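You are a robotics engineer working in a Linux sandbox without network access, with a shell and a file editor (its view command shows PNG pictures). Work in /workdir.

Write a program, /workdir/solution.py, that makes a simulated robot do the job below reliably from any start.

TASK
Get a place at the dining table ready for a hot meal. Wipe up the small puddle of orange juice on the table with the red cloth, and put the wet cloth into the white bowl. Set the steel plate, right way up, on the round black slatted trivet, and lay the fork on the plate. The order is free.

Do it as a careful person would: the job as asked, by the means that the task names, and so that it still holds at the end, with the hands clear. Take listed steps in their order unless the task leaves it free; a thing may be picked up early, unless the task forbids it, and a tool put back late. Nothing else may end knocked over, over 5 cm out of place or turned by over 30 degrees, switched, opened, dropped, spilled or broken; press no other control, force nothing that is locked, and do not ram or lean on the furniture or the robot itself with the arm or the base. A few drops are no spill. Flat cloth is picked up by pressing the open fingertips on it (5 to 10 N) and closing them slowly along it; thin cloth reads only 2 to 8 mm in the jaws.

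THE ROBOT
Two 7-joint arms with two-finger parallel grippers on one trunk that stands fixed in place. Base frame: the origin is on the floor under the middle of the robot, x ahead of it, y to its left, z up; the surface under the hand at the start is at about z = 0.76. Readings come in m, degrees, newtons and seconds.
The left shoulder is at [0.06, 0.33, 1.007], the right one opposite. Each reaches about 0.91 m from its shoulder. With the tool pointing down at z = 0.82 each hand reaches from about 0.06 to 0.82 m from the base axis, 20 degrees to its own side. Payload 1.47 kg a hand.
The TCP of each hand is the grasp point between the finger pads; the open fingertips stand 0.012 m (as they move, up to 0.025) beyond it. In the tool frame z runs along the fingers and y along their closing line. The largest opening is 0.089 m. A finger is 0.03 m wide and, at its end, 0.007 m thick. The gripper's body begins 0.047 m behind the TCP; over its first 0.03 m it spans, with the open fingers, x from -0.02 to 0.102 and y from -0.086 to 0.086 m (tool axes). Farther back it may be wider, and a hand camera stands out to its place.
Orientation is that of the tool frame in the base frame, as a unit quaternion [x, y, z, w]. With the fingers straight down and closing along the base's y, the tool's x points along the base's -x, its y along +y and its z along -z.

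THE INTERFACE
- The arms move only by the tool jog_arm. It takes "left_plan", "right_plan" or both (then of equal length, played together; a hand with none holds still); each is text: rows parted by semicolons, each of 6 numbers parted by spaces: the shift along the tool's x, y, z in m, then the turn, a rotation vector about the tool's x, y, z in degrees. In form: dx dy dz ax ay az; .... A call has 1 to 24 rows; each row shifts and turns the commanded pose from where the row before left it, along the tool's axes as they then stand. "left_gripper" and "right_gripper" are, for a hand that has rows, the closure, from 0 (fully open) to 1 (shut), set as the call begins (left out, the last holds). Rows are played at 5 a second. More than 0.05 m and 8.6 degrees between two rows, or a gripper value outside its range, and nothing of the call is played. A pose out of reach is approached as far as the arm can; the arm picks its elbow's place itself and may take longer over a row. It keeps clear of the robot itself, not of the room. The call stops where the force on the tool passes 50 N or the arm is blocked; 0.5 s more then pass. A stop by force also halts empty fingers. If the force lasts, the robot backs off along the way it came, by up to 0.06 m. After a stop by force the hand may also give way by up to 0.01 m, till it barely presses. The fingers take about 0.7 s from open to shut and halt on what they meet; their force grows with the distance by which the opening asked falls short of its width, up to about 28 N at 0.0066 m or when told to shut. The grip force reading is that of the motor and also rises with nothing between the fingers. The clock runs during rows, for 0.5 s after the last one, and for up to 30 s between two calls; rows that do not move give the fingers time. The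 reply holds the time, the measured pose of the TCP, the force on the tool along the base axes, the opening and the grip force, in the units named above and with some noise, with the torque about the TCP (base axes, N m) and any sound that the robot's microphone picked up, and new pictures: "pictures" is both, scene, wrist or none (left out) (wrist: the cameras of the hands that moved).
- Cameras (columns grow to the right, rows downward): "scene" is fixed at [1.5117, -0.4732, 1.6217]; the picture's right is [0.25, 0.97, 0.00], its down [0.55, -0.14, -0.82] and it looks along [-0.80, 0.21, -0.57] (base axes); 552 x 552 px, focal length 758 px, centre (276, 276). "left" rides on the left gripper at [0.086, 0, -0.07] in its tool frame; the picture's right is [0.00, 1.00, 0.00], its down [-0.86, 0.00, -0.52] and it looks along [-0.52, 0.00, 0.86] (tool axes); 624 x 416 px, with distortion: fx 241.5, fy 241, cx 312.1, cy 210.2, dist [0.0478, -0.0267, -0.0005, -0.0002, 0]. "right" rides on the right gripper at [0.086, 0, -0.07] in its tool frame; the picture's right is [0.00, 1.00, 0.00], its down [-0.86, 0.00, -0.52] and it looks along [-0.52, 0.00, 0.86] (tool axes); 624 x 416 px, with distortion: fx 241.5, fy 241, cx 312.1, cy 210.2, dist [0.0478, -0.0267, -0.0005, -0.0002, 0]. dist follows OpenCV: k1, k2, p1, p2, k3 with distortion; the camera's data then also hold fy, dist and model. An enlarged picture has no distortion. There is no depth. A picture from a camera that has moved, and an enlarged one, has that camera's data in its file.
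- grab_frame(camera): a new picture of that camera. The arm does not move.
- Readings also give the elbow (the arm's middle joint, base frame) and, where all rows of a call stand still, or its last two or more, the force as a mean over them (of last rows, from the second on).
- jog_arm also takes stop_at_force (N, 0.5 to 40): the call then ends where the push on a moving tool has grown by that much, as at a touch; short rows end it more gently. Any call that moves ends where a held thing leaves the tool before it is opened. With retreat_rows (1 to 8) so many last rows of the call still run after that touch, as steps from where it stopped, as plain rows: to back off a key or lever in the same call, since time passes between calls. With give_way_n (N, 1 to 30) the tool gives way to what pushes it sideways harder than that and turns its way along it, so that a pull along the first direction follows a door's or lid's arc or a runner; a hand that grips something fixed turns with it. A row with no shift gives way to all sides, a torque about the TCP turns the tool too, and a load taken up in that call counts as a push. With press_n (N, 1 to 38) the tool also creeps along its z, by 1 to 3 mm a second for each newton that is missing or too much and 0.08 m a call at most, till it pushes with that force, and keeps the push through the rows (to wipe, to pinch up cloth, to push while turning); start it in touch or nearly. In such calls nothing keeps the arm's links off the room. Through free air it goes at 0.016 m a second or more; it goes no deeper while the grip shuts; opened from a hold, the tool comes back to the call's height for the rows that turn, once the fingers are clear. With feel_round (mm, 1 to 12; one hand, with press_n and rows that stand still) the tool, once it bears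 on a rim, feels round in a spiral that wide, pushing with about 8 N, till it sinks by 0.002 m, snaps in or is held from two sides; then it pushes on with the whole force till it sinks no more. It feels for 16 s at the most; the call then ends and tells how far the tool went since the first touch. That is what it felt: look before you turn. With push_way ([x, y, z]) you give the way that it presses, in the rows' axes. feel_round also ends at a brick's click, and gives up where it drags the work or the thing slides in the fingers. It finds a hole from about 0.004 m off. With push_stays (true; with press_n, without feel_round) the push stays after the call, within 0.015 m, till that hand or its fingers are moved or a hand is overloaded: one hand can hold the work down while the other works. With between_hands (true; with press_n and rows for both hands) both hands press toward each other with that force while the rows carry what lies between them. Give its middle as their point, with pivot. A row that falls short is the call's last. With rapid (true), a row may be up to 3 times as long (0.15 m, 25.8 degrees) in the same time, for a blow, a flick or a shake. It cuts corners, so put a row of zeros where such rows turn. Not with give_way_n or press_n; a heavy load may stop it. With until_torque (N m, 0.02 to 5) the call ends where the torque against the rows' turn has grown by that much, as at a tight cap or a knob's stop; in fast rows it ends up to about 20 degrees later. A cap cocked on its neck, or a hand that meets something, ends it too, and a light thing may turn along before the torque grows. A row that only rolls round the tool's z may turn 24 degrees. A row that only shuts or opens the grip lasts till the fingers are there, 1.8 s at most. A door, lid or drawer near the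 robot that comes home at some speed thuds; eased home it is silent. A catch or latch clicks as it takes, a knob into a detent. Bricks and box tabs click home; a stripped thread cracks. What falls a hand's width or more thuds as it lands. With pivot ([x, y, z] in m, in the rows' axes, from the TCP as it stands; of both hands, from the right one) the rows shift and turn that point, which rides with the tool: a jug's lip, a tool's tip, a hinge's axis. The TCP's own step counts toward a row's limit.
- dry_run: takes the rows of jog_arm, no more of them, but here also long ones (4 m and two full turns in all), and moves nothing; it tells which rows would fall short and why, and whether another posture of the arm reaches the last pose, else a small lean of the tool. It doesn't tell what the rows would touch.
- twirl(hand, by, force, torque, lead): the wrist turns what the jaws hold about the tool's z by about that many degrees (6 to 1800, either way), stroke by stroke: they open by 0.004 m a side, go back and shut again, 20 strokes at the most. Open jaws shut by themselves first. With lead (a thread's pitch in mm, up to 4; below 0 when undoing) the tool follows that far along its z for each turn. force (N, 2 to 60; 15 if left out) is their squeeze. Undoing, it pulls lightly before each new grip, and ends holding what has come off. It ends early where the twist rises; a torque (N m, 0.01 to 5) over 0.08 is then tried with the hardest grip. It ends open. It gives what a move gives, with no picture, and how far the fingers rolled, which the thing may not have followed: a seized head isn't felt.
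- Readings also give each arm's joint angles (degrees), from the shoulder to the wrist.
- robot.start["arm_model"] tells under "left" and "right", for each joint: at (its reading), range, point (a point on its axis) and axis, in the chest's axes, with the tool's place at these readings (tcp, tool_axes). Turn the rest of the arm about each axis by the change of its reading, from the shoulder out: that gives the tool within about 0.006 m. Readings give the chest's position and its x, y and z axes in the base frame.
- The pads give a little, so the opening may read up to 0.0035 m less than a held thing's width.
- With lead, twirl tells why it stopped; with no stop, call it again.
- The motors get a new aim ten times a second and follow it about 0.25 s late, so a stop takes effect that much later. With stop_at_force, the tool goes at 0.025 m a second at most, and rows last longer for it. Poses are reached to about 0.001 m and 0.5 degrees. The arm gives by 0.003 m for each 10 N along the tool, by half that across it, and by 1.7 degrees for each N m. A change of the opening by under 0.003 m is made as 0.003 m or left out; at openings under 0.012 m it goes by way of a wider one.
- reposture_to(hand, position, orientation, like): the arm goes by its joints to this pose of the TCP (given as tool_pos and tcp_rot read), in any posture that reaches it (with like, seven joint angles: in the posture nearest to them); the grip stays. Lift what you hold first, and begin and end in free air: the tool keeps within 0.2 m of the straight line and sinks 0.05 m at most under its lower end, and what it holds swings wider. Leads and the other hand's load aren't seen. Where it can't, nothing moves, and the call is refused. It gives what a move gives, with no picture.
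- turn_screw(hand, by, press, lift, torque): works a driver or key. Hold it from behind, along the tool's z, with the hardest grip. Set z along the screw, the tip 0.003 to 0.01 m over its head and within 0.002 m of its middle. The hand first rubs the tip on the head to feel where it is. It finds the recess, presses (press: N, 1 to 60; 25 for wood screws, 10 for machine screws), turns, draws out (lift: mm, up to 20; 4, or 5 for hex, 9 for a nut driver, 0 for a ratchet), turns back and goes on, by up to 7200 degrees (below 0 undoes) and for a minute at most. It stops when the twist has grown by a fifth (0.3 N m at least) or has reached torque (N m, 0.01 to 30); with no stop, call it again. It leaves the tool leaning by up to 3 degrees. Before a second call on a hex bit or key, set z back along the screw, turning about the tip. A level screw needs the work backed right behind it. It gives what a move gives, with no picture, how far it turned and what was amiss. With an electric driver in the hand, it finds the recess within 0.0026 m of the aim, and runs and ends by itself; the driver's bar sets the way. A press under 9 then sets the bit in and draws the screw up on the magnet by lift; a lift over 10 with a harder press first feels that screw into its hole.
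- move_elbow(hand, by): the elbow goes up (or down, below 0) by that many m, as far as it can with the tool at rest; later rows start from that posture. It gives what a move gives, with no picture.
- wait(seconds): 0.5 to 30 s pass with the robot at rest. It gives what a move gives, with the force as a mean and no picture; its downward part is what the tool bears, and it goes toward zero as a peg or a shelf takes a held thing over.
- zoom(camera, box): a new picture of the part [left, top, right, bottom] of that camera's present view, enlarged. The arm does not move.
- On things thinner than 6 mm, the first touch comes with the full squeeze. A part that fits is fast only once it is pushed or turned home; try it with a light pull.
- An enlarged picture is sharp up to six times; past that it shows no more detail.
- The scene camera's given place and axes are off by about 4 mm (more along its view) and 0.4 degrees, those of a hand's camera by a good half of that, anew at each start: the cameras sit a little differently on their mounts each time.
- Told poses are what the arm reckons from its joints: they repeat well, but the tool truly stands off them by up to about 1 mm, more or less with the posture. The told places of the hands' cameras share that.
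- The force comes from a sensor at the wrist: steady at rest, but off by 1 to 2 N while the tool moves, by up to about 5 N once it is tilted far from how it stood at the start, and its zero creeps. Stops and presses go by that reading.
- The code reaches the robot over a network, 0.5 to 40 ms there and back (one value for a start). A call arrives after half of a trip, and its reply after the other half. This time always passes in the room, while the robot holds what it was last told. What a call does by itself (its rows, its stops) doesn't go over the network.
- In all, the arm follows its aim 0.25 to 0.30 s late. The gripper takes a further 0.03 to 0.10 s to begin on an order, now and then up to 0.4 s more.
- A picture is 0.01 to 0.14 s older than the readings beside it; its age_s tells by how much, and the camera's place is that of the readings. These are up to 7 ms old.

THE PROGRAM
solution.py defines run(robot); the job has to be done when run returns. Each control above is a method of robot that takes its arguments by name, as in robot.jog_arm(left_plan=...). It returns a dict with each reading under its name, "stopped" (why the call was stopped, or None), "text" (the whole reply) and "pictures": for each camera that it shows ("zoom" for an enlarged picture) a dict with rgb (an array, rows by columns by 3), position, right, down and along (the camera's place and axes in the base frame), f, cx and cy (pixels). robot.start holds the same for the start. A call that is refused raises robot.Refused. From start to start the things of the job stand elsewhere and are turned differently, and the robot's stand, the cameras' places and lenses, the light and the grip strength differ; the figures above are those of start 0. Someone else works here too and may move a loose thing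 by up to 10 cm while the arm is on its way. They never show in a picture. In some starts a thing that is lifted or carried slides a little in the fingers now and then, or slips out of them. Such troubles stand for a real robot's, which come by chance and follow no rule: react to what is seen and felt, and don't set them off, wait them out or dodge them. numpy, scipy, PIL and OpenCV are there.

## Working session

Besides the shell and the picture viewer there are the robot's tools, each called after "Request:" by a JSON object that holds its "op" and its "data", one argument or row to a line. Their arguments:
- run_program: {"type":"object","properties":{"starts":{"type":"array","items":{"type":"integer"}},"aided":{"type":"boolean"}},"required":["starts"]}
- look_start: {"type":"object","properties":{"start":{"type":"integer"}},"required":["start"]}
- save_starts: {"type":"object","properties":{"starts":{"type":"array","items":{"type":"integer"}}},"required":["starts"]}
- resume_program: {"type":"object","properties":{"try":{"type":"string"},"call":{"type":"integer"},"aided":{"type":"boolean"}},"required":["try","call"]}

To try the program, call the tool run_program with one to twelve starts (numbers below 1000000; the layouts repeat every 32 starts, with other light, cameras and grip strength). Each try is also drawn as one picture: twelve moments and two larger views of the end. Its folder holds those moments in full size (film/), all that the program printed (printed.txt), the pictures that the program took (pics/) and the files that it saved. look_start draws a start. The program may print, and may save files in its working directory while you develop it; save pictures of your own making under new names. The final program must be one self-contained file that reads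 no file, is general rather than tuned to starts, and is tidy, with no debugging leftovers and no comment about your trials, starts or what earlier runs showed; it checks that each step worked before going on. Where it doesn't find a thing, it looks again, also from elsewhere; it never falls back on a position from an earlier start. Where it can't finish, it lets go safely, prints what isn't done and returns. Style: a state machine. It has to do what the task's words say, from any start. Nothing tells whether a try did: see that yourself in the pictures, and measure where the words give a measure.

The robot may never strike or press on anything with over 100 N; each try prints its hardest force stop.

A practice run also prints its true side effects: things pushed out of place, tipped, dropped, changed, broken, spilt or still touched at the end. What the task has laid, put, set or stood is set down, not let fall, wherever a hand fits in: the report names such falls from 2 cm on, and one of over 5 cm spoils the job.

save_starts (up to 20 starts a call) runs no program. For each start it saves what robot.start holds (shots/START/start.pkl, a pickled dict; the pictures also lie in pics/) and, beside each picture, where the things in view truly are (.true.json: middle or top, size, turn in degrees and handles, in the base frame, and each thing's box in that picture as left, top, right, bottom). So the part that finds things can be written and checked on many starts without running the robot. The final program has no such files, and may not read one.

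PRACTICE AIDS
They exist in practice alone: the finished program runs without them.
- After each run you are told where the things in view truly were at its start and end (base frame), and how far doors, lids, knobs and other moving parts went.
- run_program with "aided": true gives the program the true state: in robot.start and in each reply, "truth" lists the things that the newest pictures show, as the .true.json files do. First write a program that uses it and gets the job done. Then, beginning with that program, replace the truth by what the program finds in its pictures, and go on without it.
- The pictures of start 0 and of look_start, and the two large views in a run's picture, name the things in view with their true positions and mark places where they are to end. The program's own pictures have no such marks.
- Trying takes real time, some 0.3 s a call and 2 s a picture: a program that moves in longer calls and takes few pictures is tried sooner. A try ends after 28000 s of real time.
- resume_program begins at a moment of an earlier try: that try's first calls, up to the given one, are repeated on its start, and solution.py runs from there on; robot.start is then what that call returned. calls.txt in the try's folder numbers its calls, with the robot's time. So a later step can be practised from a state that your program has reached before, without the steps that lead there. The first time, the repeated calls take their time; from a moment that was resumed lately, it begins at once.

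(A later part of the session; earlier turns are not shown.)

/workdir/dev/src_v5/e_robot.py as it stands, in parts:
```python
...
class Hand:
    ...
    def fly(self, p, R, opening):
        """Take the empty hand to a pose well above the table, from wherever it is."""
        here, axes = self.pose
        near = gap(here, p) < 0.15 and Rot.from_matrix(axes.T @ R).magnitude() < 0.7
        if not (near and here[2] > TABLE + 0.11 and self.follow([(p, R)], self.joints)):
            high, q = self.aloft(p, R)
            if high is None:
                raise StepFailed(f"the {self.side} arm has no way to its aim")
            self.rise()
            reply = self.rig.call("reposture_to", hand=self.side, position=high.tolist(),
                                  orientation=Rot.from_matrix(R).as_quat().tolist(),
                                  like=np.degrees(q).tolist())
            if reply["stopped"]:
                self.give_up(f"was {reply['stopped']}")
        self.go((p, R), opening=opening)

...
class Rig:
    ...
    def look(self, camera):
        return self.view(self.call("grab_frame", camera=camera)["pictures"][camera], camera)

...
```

Request:
{"op": "run_program", "data": {
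  "starts": [332,333,334,335,336,337,338,339,340,341,342,343]
}}

```text
start 332: the program ran to its end; ended at 145 s after 123 calls; force stops 0; side effects: none; picture: runs/033_start332/film.png
truly, at the start (base frame, m): red cloth middle [0.908, -0.151, 0.773], its own corners [[0.857, -0.02, 0.763], [0.831, -0.169, 0.766], [0.851, -0.243, 0.783], [0.966, -0.049, 0.781]], 51% lying open; cereal bowl middle [0.65, -0.29, 0.794], turned -90.0 degrees; steel plate middle [0.396, -0.166, 0.774], turned 10.0 degrees; trivet middle [0.37, 0.17, 0.769], turned -90.0 degrees; fork middle [0.726, 0.062, 0.771], turned 4.0 degrees; lid middle [0.749, 0.274, 0.771], turned -44.0 degrees
truly, at the end (base frame, m): red cloth middle [0.648, -0.296, 0.802], its own corners [[0.636, -0.242, 0.791], [0.594, -0.274, 0.802], [0.625, -0.372, 0.839], [0.651, -0.278, 0.775]], 20% lying open; cereal bowl middle [0.65, -0.29, 0.794], turned -90.0 degrees; steel plate middle [0.373, 0.171, 0.792], turned 14.0 degrees; trivet middle [0.37, 0.17, 0.769], turned -90.0 degrees; fork middle [0.363, 0.153, 0.801], turned 65.0 degrees
   0.0 s  survey
   7.6 s  take_plate
  25.1 s  set_plate
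  38.1 s  survey
  43.3 s  take_fork
  64.3 s  lay_fork
  72.9 s  survey
  80.2 s  take_cloth
 100.9 s  wipe
 118.6 s  stow_cloth
 128.9 s  survey
 140.1 s  finish
The place is ready.

start 333: the program ran to its end; ended at 188 s after 160 calls; force stops 0; side effects: none; picture: runs/033_start333/film.png
truly, at the start (base frame, m): red cloth middle [0.908, -0.151, 0.773], its own corners [[0.857, -0.02, 0.763], [0.831, -0.169, 0.766], [0.851, -0.243, 0.783], [0.966, -0.049, 0.781]], 51% lying open; cereal bowl middle [0.65, -0.29, 0.794], turned -90.0 degrees; steel plate middle [0.423, -0.149, 0.774], turned -144.0 degrees; trivet middle [0.37, 0.17, 0.769], turned -90.0 degrees; fork middle [0.584, 0.103, 0.771], turned -164.0 degrees
truly, at the end (base frame, m): red cloth middle [0.65, -0.297, 0.802], its own corners [[0.612, -0.245, 0.798], [0.601, -0.287, 0.819], [0.611, -0.288, 0.798], [0.641, -0.276, 0.774]], 17% lying open; cereal bowl middle [0.65, -0.29, 0.794], turned -90.0 degrees; steel plate middle [0.369, 0.168, 0.792], turned -137.0 degrees; trivet middle [0.37, 0.17, 0.769], turned -90.0 degrees; fork middle [0.388, 0.169, 0.801], turned -164.0 degrees
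   0.0 s  survey
   7.4 s  take_plate
  28.1 s  set_plate
  40.6 s  survey
  48.8 s  take_fork
  71.7 s  lay_fork
  81.7 s  survey
  87.3 s  take_plate
 108.6 s  set_plate
 117.4 s  survey
 125.4 s  take_cloth
 146.2 s  wipe
 163.9 s  stow_cloth
 173.7 s  survey
 183.6 s  finish
The place is ready.

start 334: the program ran to its end; ended at 139 s after 123 calls; force stops 0; side effects: none; picture: runs/033_start334/film.png
truly, at the start (base frame, m): red cloth middle [0.908, -0.151, 0.773], its own corners [[0.857, -0.02, 0.763], [0.831, -0.169, 0.766], [0.851, -0.243, 0.783], [0.966, -0.049, 0.781]], 51% lying open; cereal bowl middle [0.65, -0.29, 0.794], turned -90.0 degrees; steel plate middle [0.395, -0.115, 0.774], turned -73.0 degrees; trivet middle [0.37, 0.17, 0.769], turned -90.0 degrees; fork middle [0.742, 0.095, 0.771], turned 160.0 degrees
truly, at the end (base frame, m): red cloth middle [0.646, -0.291, 0.801], its own corners [[0.629, -0.247, 0.785], [0.594, -0.291, 0.824], [0.624, -0.37, 0.853], [0.644, -0.268, 0.775]], 20% lying open; cereal bowl middle [0.65, -0.289, 0.794], turned -90.0 degrees; steel plate middle [0.373, 0.177, 0.792], turned -73.0 degrees; trivet middle [0.37, 0.17, 0.769], turned -90.0 degrees; fork middle [0.367, 0.158, 0.801], turned 72.0 degrees
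   0.0 s  survey
   6.9 s  take_plate
  24.0 s  set_plate
  36.3 s  survey
  43.0 s  take_fork
  61.9 s  lay_fork
  70.9 s  survey
  75.8 s  take_cloth
  96.4 s  wipe
 113.8 s  stow_cloth
 123.9 s  survey
 134.5 s  finish
The place is ready.

start 335: the program ran to its end; ended at 161 s after 125 calls; force stops 0; side effects: none; picture: runs/033_start335/film.png
truly, at the start (base frame, m): red cloth middle [0.908, -0.151, 0.773], its own corners [[0.857, -0.02, 0.763], [0.831, -0.169, 0.766], [0.851, -0.243, 0.783], [0.966, -0.049, 0.781]], 51% lying open; cereal bowl middle [0.65, -0.29, 0.794], turned -90.0 degrees; steel plate middle [0.418, -0.205, 0.774], turned 69.0 degrees; trivet middle [0.37, 0.17, 0.769], turned -90.0 degrees; fork middle [0.605, -0.04, 0.771], turned -89.0 degrees; lid middle [0.749, 0.274, 0.771], turned -44.0 degrees
truly, at the end (base frame, m): red cloth middle [0.652, -0.295, 0.801], its own corners [[0.605, -0.251, 0.807], [0.588, -0.302, 0.812], [0.615, -0.293, 0.79], [0.66, -0.284, 0.773]], 18% lying open; cereal bowl middle [0.65, -0.29, 0.794], turned -90.0 degrees; steel plate middle [0.373, 0.17, 0.792], turned 122.0 degrees; trivet middle [0.37, 0.17, 0.769], turned -90.0 degrees; fork middle [0.37, 0.189, 0.801], turned -73.0 degrees
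   0.0 s  survey
   7.5 s  take_plate
  29.4 s  set_plate
  43.1 s  survey
  51.5 s  take_fork
  75.6 s  lay_fork
  84.1 s  survey
  92.0 s  take_cloth
 118.5 s  wipe
 136.0 s  stow_cloth
 146.2 s  survey
 156.7 s  finish
The place is ready.

start 336: the program ran to its end; ended at 147 s after 120 calls; force stops 0; side effects: none; picture: runs/033_start336/film.png
truly, at the start (base frame, m): red cloth middle [0.677, -0.536, 0.773], its own corners [[0.733, -0.408, 0.763], [0.609, -0.495, 0.766], [0.572, -0.561, 0.783], [0.79, -0.505, 0.781]], 51% lying open; cereal bowl middle [0.396, -0.452, 0.794], turned -135.0 degrees; steel plate middle [0.337, -0.176, 0.774], turned 81.0 degrees; trivet middle [0.523, 0.071, 0.769], turned -135.0 degrees; fork middle [0.665, -0.16, 0.771], turned 140.0 degrees; spoon middle [0.531, -0.708, 0.768], turned 45.0 degrees
truly, at the end (base frame, m): red cloth middle [0.396, -0.443, 0.804], its own corners [[0.374, -0.419, 0.778], [0.351, -0.432, 0.789], [0.369, -0.431, 0.773], [0.413, -0.384, 0.832]], 18% lying open; cereal bowl middle [0.396, -0.452, 0.794], turned -135.0 degrees; steel plate middle [0.524, 0.074, 0.792], turned 11.0 degrees; trivet middle [0.523, 0.071, 0.769], turned -135.0 degrees; fork middle [0.538, 0.062, 0.801], turned 140.0 degrees
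   0.0 s  survey
   9.6 s  take_plate
  30.4 s  set_plate
  42.2 s  survey
  50.5 s  take_fork
  72.6 s  lay_fork
  81.1 s  survey
  87.9 s  take_cloth
 106.4 s  wipe
 123.3 s  stow_cloth
 132.9 s  survey
 143.3 s  finish
The place is ready.

start 337: the program ran to its end; ended at 142 s after 126 calls; force stops 0; side effects: none; picture: runs/033_start337/film.png
truly, at the start (base frame, m): red cloth middle [0.908, -0.101, 0.773], its own corners [[0.857, 0.03, 0.763], [0.831, -0.119, 0.766], [0.851, -0.193, 0.783], [0.966, 0.001, 0.781]], 51% lying open; cereal bowl middle [0.65, -0.24, 0.794], turned -90.0 degrees; steel plate middle [0.397, -0.083, 0.774], turned 108.0 degrees; trivet middle [0.37, 0.22, 0.769], turned -90.0 degrees; fork middle [0.807, 0.17, 0.771], turned 144.0 degrees
truly, at the end (base frame, m): red cloth middle [0.647, -0.252, 0.804], its own corners [[0.602, -0.205, 0.805], [0.595, -0.249, 0.809], [0.579, -0.289, 0.841], [0.647, -0.229, 0.774]], 20% lying open; cereal bowl middle [0.65, -0.24, 0.794], turned -90.0 degrees; steel plate middle [0.372, 0.222, 0.792], turned 108.0 degrees; trivet middle [0.37, 0.22, 0.769], turned -90.0 degrees; fork middle [0.376, 0.23, 0.805], turned -124.0 degrees
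   0.0 s  survey
   8.5 s  take_plate
  26.5 s  set_plate
  39.5 s  survey
  44.5 s  take_fork
  65.6 s  lay_fork
  74.4 s  survey
  81.5 s  take_cloth
 101.2 s  wipe
 118.4 s  stow_cloth
 127.8 s  survey
 138.0 s  finish
The place is ready.

start 338: the program ran to its end; ended at 147 s after 124 calls; force stops 0; side effects: none; picture: runs/033_start338/film.png
truly, at the start (base frame, m): red cloth middle [0.677, -0.536, 0.773], its own corners [[0.733, -0.408, 0.763], [0.609, -0.495, 0.766], [0.572, -0.561, 0.783], [0.79, -0.505, 0.781]], 51% lying open; cereal bowl middle [0.396, -0.452, 0.794], turned -135.0 degrees; steel plate middle [0.33, -0.158, 0.774], turned -113.0 degrees; trivet middle [0.523, 0.071, 0.769], turned -135.0 degrees; fork middle [0.573, -0.17, 0.771], turned 76.0 degrees
truly, at the end (base frame, m): red cloth middle [0.394, -0.444, 0.803], its own corners [[0.388, -0.415, 0.777], [0.347, -0.425, 0.797], [0.336, -0.451, 0.808], [0.403, -0.434, 0.788]], 18% lying open; cereal bowl middle [0.396, -0.452, 0.794], turned -135.0 degrees; steel plate middle [0.529, 0.078, 0.792], turned -180.0 degrees; trivet middle [0.523, 0.071, 0.769], turned -135.0 degrees; fork middle [0.528, 0.059, 0.801], turned 78.0 degrees
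   0.0 s  survey
  11.2 s  take_plate
  29.6 s  set_plate
  42.2 s  survey
  47.4 s  take_fork
  68.0 s  lay_fork
  76.4 s  survey
  81.4 s  take_cloth
 105.3 s  wipe
 122.4 s  stow_cloth
 131.8 s  survey
 142.5 s  finish
The place is ready.

start 339: the program ran to its end; ended at 486 s after 443 calls; force stops 0; side effects: steel plate on the floor; picture: runs/033_start339/film.png
truly, at the start (base frame, m): red cloth middle [0.908, -0.151, 0.773], its own corners [[0.857, -0.02, 0.763], [0.831, -0.169, 0.766], [0.851, -0.243, 0.783], [0.966, -0.049, 0.781]], 51% lying open; cereal bowl middle [0.65, -0.29, 0.794], turned -90.0 degrees; steel plate middle [0.395, -0.141, 0.774], turned 162.0 degrees; trivet middle [0.37, 0.17, 0.769], turned -90.0 degrees; fork middle [0.706, 0.086, 0.771], turned 176.0 degrees; lid middle [0.749, 0.274, 0.771], turned -44.0 degrees
truly, at the end (base frame, m): red cloth middle [0.908, -0.151, 0.773], its own corners [[0.857, -0.02, 0.763], [0.831, -0.169, 0.766], [0.851, -0.243, 0.783], [0.966, -0.049, 0.781]], 51% lying open; cereal bowl middle [0.65, -0.29, 0.794], turned -90.0 degrees; trivet middle [0.37, 0.17, 0.769], turned -90.0 degrees; fork middle [0.354, 0.112, 0.784], turned -106.0 degrees
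o take the cloth
 180.9 s  let_go
 184.0 s  survey
 187.5 s  take_cloth
          there is no clear way to take the cloth
 194.5 s  let_go
 197.6 s  survey
 200.6 s  take_cloth
          there is no clear way to take the cloth
 206.0 s  let_go
 209.1 s  survey
 212.6 s  take_cloth
          there is no clear way to take the cloth
 219.4 s  let_go
 223.3 s  survey
 226.8 s  take_cloth
          there is no clear way to take the cloth
 232.2 s  let_go
 235.5 s  survey
 238.4 s  take_cloth
          there is no clear way to take the cloth
 244.2 s  let_go
 247.2 s  survey
 250.7 s  take_cloth
          there is no clear way to take the cloth
 257.0 s  let_go
 260.9 s  survey
 264.4 s  take_plate
          there is no clear way to take the plate
 264.4 s  let_go
 264.4 s  survey
 264.4 s  take_plate
          there is no clear way to take the plate
 264.4 s  let_go
 264.4 s  survey
 264.4 s  take_plate
          there is no clear way to take the plate
 264.4 s  let_go
 264.4 s  survey
 264.4 s  take_plate
          there is no clear way to take the plate
 264.4 s  let_go
 264.4 s  survey
 264.4 s  take_fork
          there is no clear way to take the fork
 281.9 s  let_go
 281.9 s  survey
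 300.9 s  take_fork
          there is no clear way to take the fork
 306.8 s  let_go
 306.8 s  survey
 326.6 s  take_fork
          there is no clear way to take the fork
 332.8 s  let_go
 332.8 s  survey
 353.3 s  take_fork
          there is no clear way to take the fork
 359.1 s  let_go
 359.1 s  survey
 378.9 s  take_cloth
          there is no clear way to take the cloth
 384.9 s  let_go
 388.0 s  survey
 391.5 s  take_cloth
          there is no clear way to take the cloth
 398.0 s  let_go
 402.1 s  survey
 405.6 s  take_cloth
          there is no clear way to take the cloth
 411.4 s  let_go
 414.6 s  survey
 418.2 s  take_cloth
          there is no clear way to take the cloth
 424.3 s  let_go
 427.6 s  survey
 430.6 s  take_cloth
          there is no clear way to take the cloth
 436.4 s  let_go
 439.5 s  survey
 443.1 s  take_cloth
          there is no clear way to take the cloth
 450.1 s  let_go
 453.2 s  survey
 456.7 s  take_cloth
          there is no clear way to take the cloth
 464.0 s  let_go
 467.1 s  survey
 470.6 s  take_cloth
          there is no clear way to take the cloth
 477.6 s  let_go
 480.8 s  survey
 484.3 s  finish
Not done: the plate is not on the trivet; the fork is not on the plate; the puddle is not wiped up; the cloth is not in the bowl.

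start 340: the program ran to its end; ended at 148 s after 127 calls; force stops 0; side effects: none; picture: runs/033_start340/film.png
truly, at the start (base frame, m): red cloth middle [0.908, -0.151, 0.773], its own corners [[0.857, -0.02, 0.763], [0.831, -0.169, 0.766], [0.851, -0.243, 0.783], [0.966, -0.049, 0.781]], 51% lying open; cereal bowl middle [0.65, -0.29, 0.794], turned -90.0 degrees; steel plate middle [0.389, -0.128, 0.774], turned -169.0 degrees; trivet middle [0.37, 0.17, 0.769], turned -90.0 degrees; fork middle [0.617, 0.022, 0.771], turned 86.0 degrees; lid middle [0.749, 0.274, 0.771], turned -44.0 degrees
truly, at the end (base frame, m): red cloth middle [0.649, -0.297, 0.802], its own corners [[0.659, -0.241, 0.793], [0.588, -0.283, 0.82], [0.63, -0.374, 0.842], [0.657, -0.288, 0.776]], 20% lying open; cereal bowl middle [0.65, -0.29, 0.794], turned -90.0 degrees; steel plate middle [0.376, 0.173, 0.792], turned -168.0 degrees; trivet middle [0.37, 0.17, 0.769], turned -90.0 degrees; fork middle [0.374, 0.154, 0.801], turned 87.0 degrees
   0.0 s  survey
   7.0 s  take_plate
  24.2 s  set_plate
  37.7 s  survey
  43.0 s  take_fork
  68.4 s  lay_fork
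  78.0 s  survey
  83.7 s  take_cloth
 105.9 s  wipe
 123.4 s  stow_cloth
 133.2 s  survey
 144.0 s  finish
The place is ready.

start 341: the program ran to its end; ended at 144 s after 122 calls; force stops 0; side effects: none; picture: runs/033_start341/film.png
truly, at the start (base frame, m): red cloth middle [0.677, -0.536, 0.773], its own corners [[0.733, -0.408, 0.763], [0.609, -0.495, 0.766], [0.572, -0.561, 0.783], [0.79, -0.505, 0.781]], 51% lying open; cereal bowl middle [0.396, -0.452, 0.794], turned -135.0 degrees; steel plate middle [0.309, -0.204, 0.774], turned 30.0 degrees; trivet middle [0.523, 0.071, 0.769], turned -135.0 degrees; fork middle [0.609, -0.21, 0.771], turned 48.0 degrees; spoon middle [0.531, -0.708, 0.768], turned 45.0 degrees
truly, at the end (base frame, m): red cloth middle [0.401, -0.434, 0.805], its own corners [[0.376, -0.397, 0.797], [0.344, -0.431, 0.82], [0.357, -0.425, 0.785], [0.422, -0.383, 0.848]], 20% lying open; cereal bowl middle [0.397, -0.449, 0.794], turned -135.0 degrees; steel plate middle [0.526, 0.074, 0.792], turned -81.0 degrees; trivet middle [0.523, 0.071, 0.769], turned -135.0 degrees; fork middle [0.523, 0.072, 0.806], turned 44.0 degrees
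   0.0 s  survey
   9.7 s  take_plate
  28.9 s  set_plate
  42.5 s  survey
  47.5 s  take_fork
  64.7 s  lay_fork
  73.2 s  survey
  78.5 s  take_cloth
 101.3 s  wipe
 118.9 s  stow_cloth
 128.6 s  survey
 139.5 s  finish
The place is ready.

start 342: the program ran to its end; ended at 146 s after 123 calls; force stops 0; side effects: none; picture: runs/033_start342/film.png
truly, at the start (base frame, m): red cloth middle [0.908, -0.151, 0.773], its own corners [[0.857, -0.02, 0.763], [0.831, -0.169, 0.766], [0.851, -0.243, 0.783], [0.966, -0.049, 0.781]], 51% lying open; cereal bowl middle [0.65, -0.29, 0.794], turned -90.0 degrees; steel plate middle [0.387, -0.145, 0.774], turned 9.0 degrees; trivet middle [0.37, 0.17, 0.769], turned -90.0 degrees; fork middle [0.73, 0.117, 0.771], turned -22.0 degrees; lid middle [0.749, 0.274, 0.771], turned -44.0 degrees
truly, at the end (base frame, m): red cloth middle [0.649, -0.293, 0.801], its own corners [[0.607, -0.242, 0.837], [0.592, -0.278, 0.801], [0.612, -0.372, 0.844], [0.646, -0.27, 0.771]], 22% lying open; cereal bowl middle [0.65, -0.29, 0.794], turned -90.0 degrees; steel plate middle [0.371, 0.177, 0.792], turned 8.0 degrees; trivet middle [0.37, 0.17, 0.769], turned -90.0 degrees; fork middle [0.368, 0.171, 0.805], turned 56.0 degrees
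   0.0 s  survey
   7.0 s  take_plate
  25.1 s  set_plate
  38.0 s  survey
  44.5 s  take_fork
  64.9 s  lay_fork
  73.6 s  survey
  80.6 s  take_cloth
 103.3 s  wipe
 120.8 s  stow_cloth
 130.8 s  survey
 141.8 s  finish
The place is ready.

start 343: the program ran to its end; ended at 147 s after 127 calls; force stops 0; side effects: none; picture: runs/033_start343/film.png
truly, at the start (base frame, m): red cloth middle [0.908, -0.201, 0.773], its own corners [[0.857, -0.07, 0.763], [0.831, -0.219, 0.766], [0.851, -0.293, 0.783], [0.966, -0.099, 0.781]], 51% lying open; cereal bowl middle [0.65, -0.34, 0.794], turned -90.0 degrees; steel plate middle [0.402, -0.21, 0.774], turned 71.0 degrees; trivet middle [0.37, 0.12, 0.769], turned -90.0 degrees; fork middle [0.602, -0.003, 0.771], turned -111.0 degrees; lid middle [0.749, 0.224, 0.771], turned -44.0 degrees; toothpick tube middle [0.763, 0.239, 0.771], turned -44.0 degrees
truly, at the end (base frame, m): red cloth middle [0.657, -0.331, 0.803], its own corners [[0.617, -0.289, 0.804], [0.596, -0.313, 0.813], [0.601, -0.344, 0.809], [0.655, -0.281, 0.808]], 18% lying open; cereal bowl middle [0.65, -0.34, 0.794], turned -90.0 degrees; steel plate middle [0.371, 0.115, 0.792], turned 71.0 degrees; fork middle [0.379, 0.131, 0.801], turned -112.0 degrees
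   0.0 s  survey
   6.7 s  take_plate
  23.6 s  set_plate
  37.2 s  survey
  42.9 s  take_fork
  70.0 s  lay_fork
  79.5 s  survey
  83.8 s  take_cloth
 104.8 s  wipe
 121.9 s  stow_cloth
 131.8 s  survey
 142.7 s  finish
The place is ready.
```

```bash
cd /workdir && head -32 runs/033_start339/printed.txt; sed -n 1,90p runs/033_start339/calls.txt | sed 's/ s / /; s/grab_frame/G/; s/jog_arm/J/; s/reposture_to/R/; s/zoom/Z/' | tr '\n' ';'; ls runs/033_start339/pics | grep png | head -60 | tr '\n' ' '
```

```text
   0.0 s  survey
   7.7 s  take_plate
  24.4 s  set_plate
  36.9 s  survey
  43.7 s  take_fork
  61.4 s  lay_fork
          the plate is no longer where it was
  64.2 s  let_go
  69.9 s  survey
  77.3 s  take_plate
          there is no clear way to take the plate
  77.3 s  let_go
  77.3 s  survey
  77.3 s  take_plate
          there is no clear way to take the plate
  77.3 s  let_go
  77.3 s  survey
  77.3 s  take_plate
          there is no clear way to take the plate
  77.3 s  let_go
  77.3 s  survey
  77.3 s  take_fork
          there is no clear way to take the fork
  90.8 s  let_go
  90.8 s  survey
 110.9 s  take_fork
          there is no clear way to take the fork
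 116.9 s  let_go
 116.9 s  survey
 136.1 s  take_fork
          there is no clear way to take the fork
 142.0 s  let_go
1 2.7 R;2 4.0 J;3 6.3 R;4 7.7 J;5 7.7 G;6 7.7 G;7 7.7 G;8 9.2 Z;9 11.3 R;10 13.1 J;11 13.1 G;12 13.1 G;13 13.2 G;14 16.7 J;15 19.1 J;16 20.3 J;17 21.6 J;18 24.4 J;19 24.4 G;20 24.4 G;21 24.5 G;22 26.9 J;23 26.9 G;24 26.9 G;25 26.9 G;26 30.1 J;27 30.1 G;28 30.1 G;29 30.2 G;30 32.0 J;31 34.1 J;32 35.3 J;33 36.9 J;34 39.1 J;35 41.5 R;36 43.7 J;37 43.7 G;38 43.7 G;39 43.7 G;40 43.8 Z;41 43.8 Z;42 43.8 Z;43 44.6 Z;44 47.5 R;45 48.9 J;46 48.9 G;47 48.9 Z;48 52.0 J;49 52.0 G;50 53.0 J;51 54.9 J;52 56.3 J;53 57.4 J;54 58.8 J;55 61.4 J;56 64.2 J;57 64.2 G;58 64.2 G;59 64.2 G;60 67.2 J;61 68.5 J;62 69.9 J;63 71.7 J;64 76.0 R;65 77.3 J;66 77.3 G;67 77.3 G;68 77.4 G;69 77.4 Z;70 77.4 Z;71 77.4 Z;72 78.3 Z;73 79.6 G;74 79.6 G;75 79.7 G;76 79.7 Z;77 79.7 Z;78 79.7 Z;79 80.6 Z;80 82.1 G;81 82.1 G;82 82.1 G;83 82.2 Z;84 82.2 Z;85 82.2 Z;86 83.2 Z;87 85.0 G;88 85.0 G;89 85.0 G;90 85.1 Z;000_left.png 000_right.png 000_scene.png 006_right.png 007_left.png 008_scene.png 009_zoom.png 013_right.png 014_left.png 015_scene.png 023_right.png 024_left.png 025_scene.png 027_right.png 028_left.png 029_scene.png 031_right.png 032_left.png 033_scene.png 043_right.png 044_left.png 045_scene.png 046_zoom.png 047_zoom.png 048_zoom.png 049_zoom.png 053_left.png 054_zoom.png 056_left.png 066_right.png 067_left.png 068_scene.png 077_right.png 078_left.png 079_scene.png 080_zoom.png 081_zoom.png 082_zoom.png 083_zoom.png 084_right.png 085_left.png 086_scene.png 087_zoom.png 088_zoom.png 089_zoom.png 090_zoom.png 091_right.png 092_left.png 093_scene.png 094_zoom.png 095_zoom.png 096_zoom.png 097_zoom.png 098_right.png 099_left.png 100_scene.png 101_zoom.png 102_zoom.png 103_zoom.png 104_zoom.png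 
```

View /workdir/runs/033_start339/film.png

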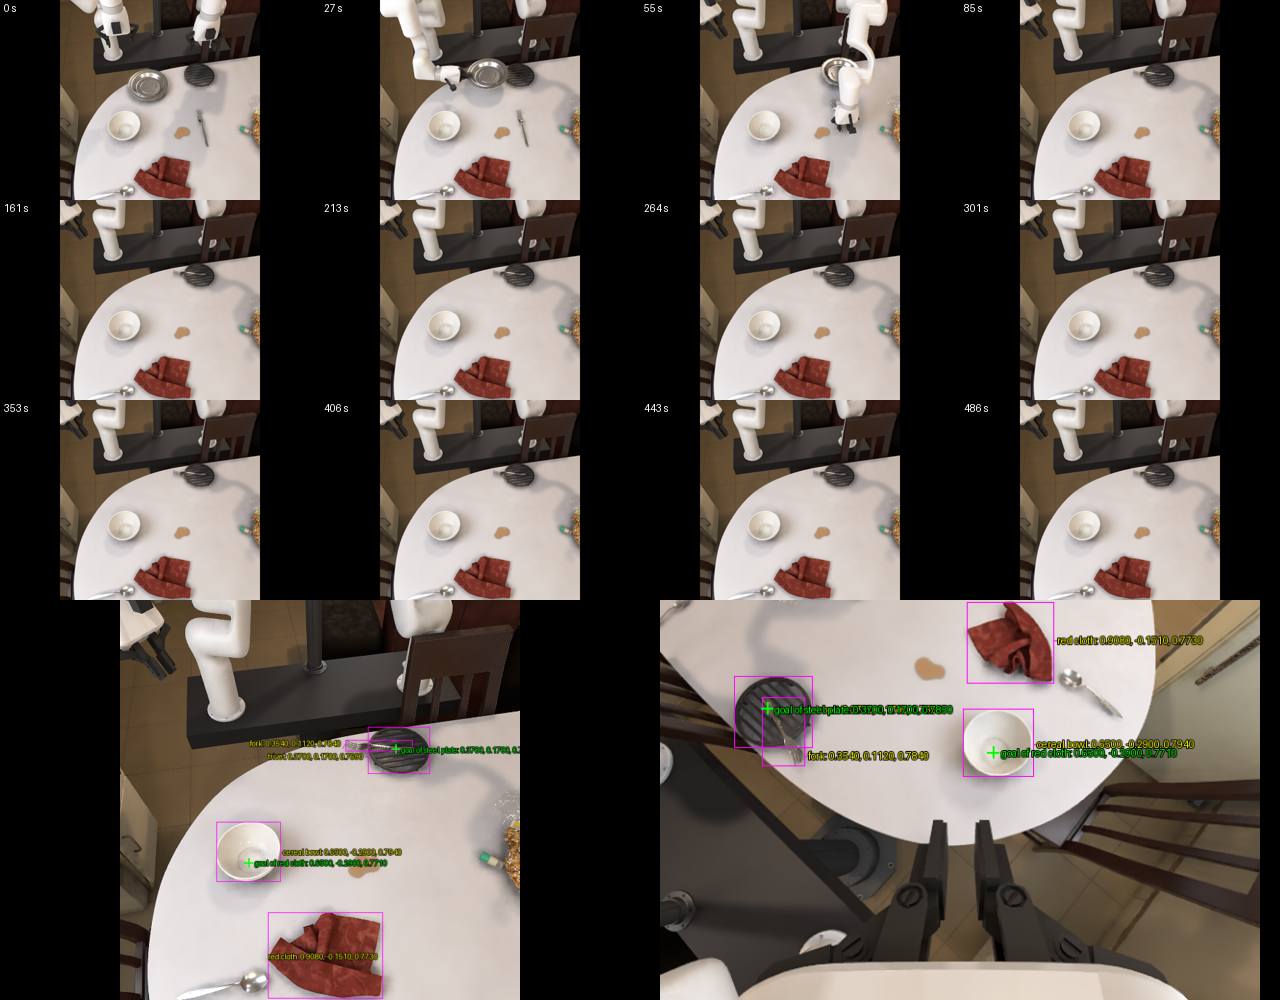

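```bash
cd /workdir && cat dev/mont.py | head -20; d=runs/033_start339; python3 dev/mont.py 3 0.85 $d/pics/045_scene.png $d/film/02_*.png $d/pics/068_scene.png $d/pics/043_right.png $d/pics/066_right.png $d/pics/067_left.png; grep -o '"position": [^]]*]' $d/pics/067_left.json $d/pics/056_left.json
```

```text
import sys, numpy as np
from PIL import Image, ImageDraw
def mont(files,out,cols=2,scale=1.0):
    ims=[Image.open(f).convert('RGB') if isinstance(f,str) else Image.fromarray(f) for f in files]
    ims=[i.resize((int(i.width*scale),int(i.height*scale)),Image.LANCZOS) for i in ims]
    W=max(i.width for i in ims); H=max(i.height for i in ims)
    M=Image.new('RGB',(W*cols,H*((len(ims)+cols-1)//cols)))
    for k,i in enumerate(ims):
        if isinstance(files[k],str): ImageDraw.Draw(i).text((2,2),files[k].split('/')[1][:16]+' '+files[k].split('/')[-1][:-4],fill=(0,255,0))
        M.paste(i,(k%cols*W,k//cols*H))
    M.save(out)
if __name__=='__main__':
    mont(sys.argv[3:],'dev/m.png',int(sys.argv[1]),float(sys.argv[2]))
runs/033_start339/pics/067_left.json:"position": [0.3978, 0.2523, 0.9375]
runs/033_start339/pics/056_left.json:"position": [0.7853, 0.0833, 0.9436]
```

View /workdir/dev/m.png

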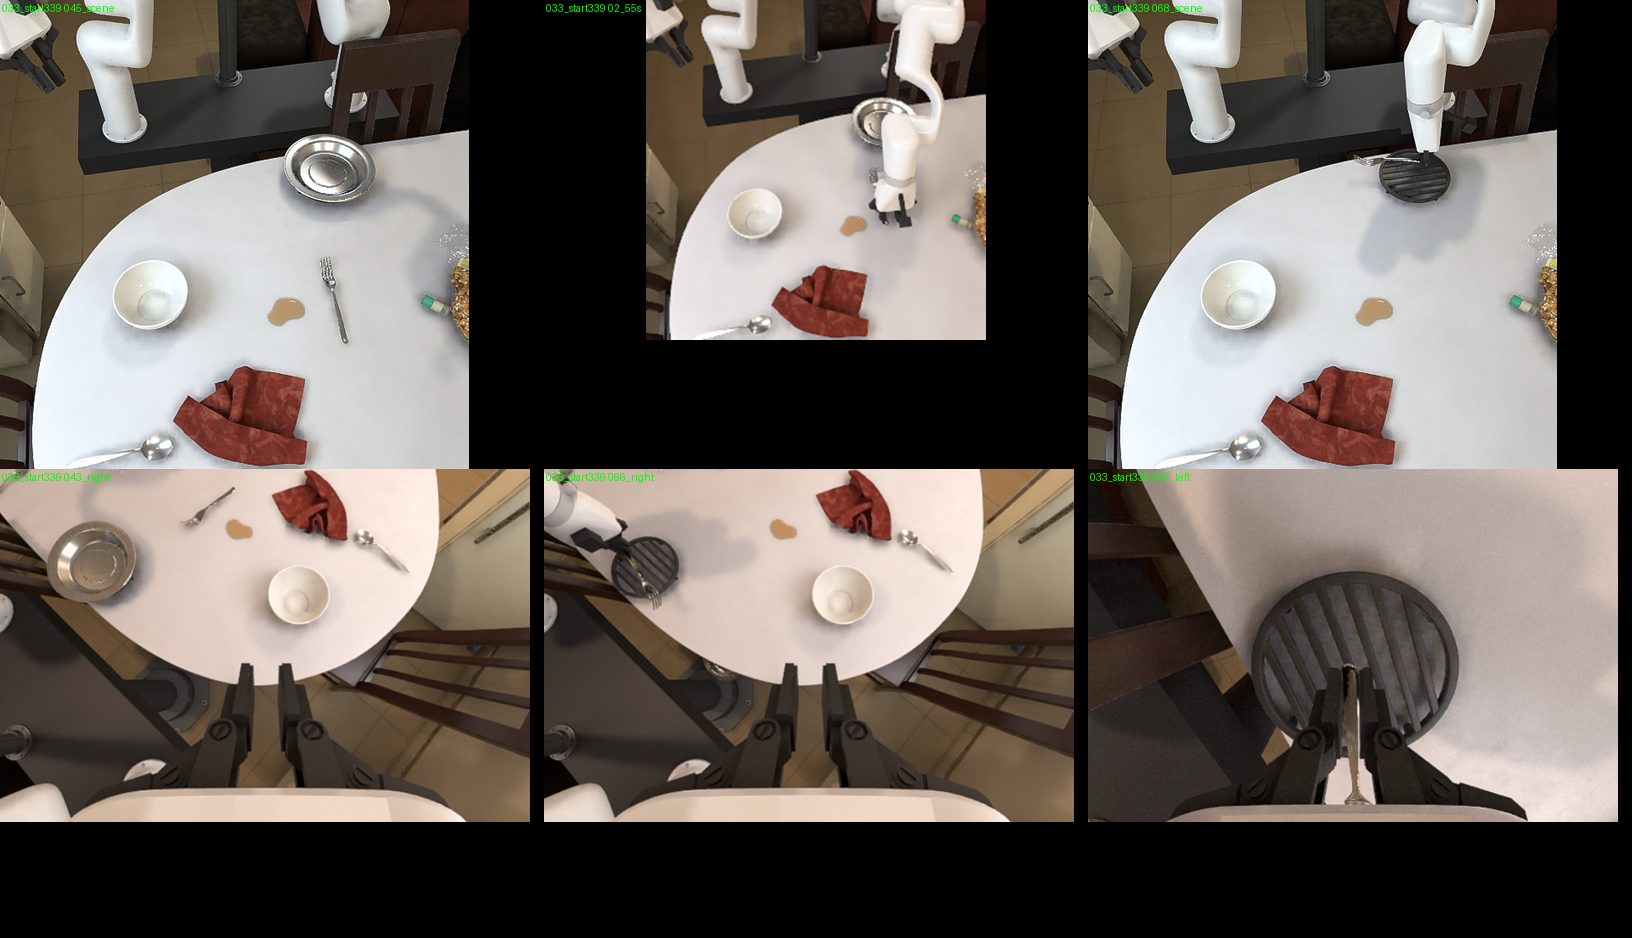

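```bash
cd /workdir && ls && wc -l src/*.py solution.py && ls dev && md5sum solution.py
```

```text
dev
log.txt
pics
runs
shots
solution.py
src
start0
   209 src/a_head.py
   248 src/b_vision.py
   102 src/c_outline.py
   133 src/d_fork.py
   236 src/e_robot.py
   217 src/f_scene.py
   256 src/g_plan.py
   347 src/h_job.py
    28 src/z_debug.py
  1712 solution.py
  3488 total
aid.py
build.sh
common.py
ed.py
ends.py
exp1.py
exp2.py
fault.py
faults.py
final.sh
final_1.py
final_2.py
geo.py
kin.py
last.sh
last_fault.py
lib0.py
log.sh
m.png
m2.png
mont.py
o.png
seed.sh
sheet.py
sheet2.py
sheet_0.png
sheet_12.png
sheet_18.png
sheet_6.png
src_v2
src_v3
src_v4
src_v5
t1.py
t10.py
t11.py
t12.pkl
t12.py
t13.py
t14.py
t15.py
t16.py
t17.py
t18.pkl
t18.py
t18b.py
t19.pkl
t19.py
t2.py
t20.py
t21.py
t22.py
t23.py
t24.py
t25.py
t3.py
t4.py
t5.py
t6.py
t7.py
t8.py
t9.py
tab.py
unused.py
v1.py
w.png
6f3e48c75e11ca0c2b8f57535cbcaccd  solution.py
```

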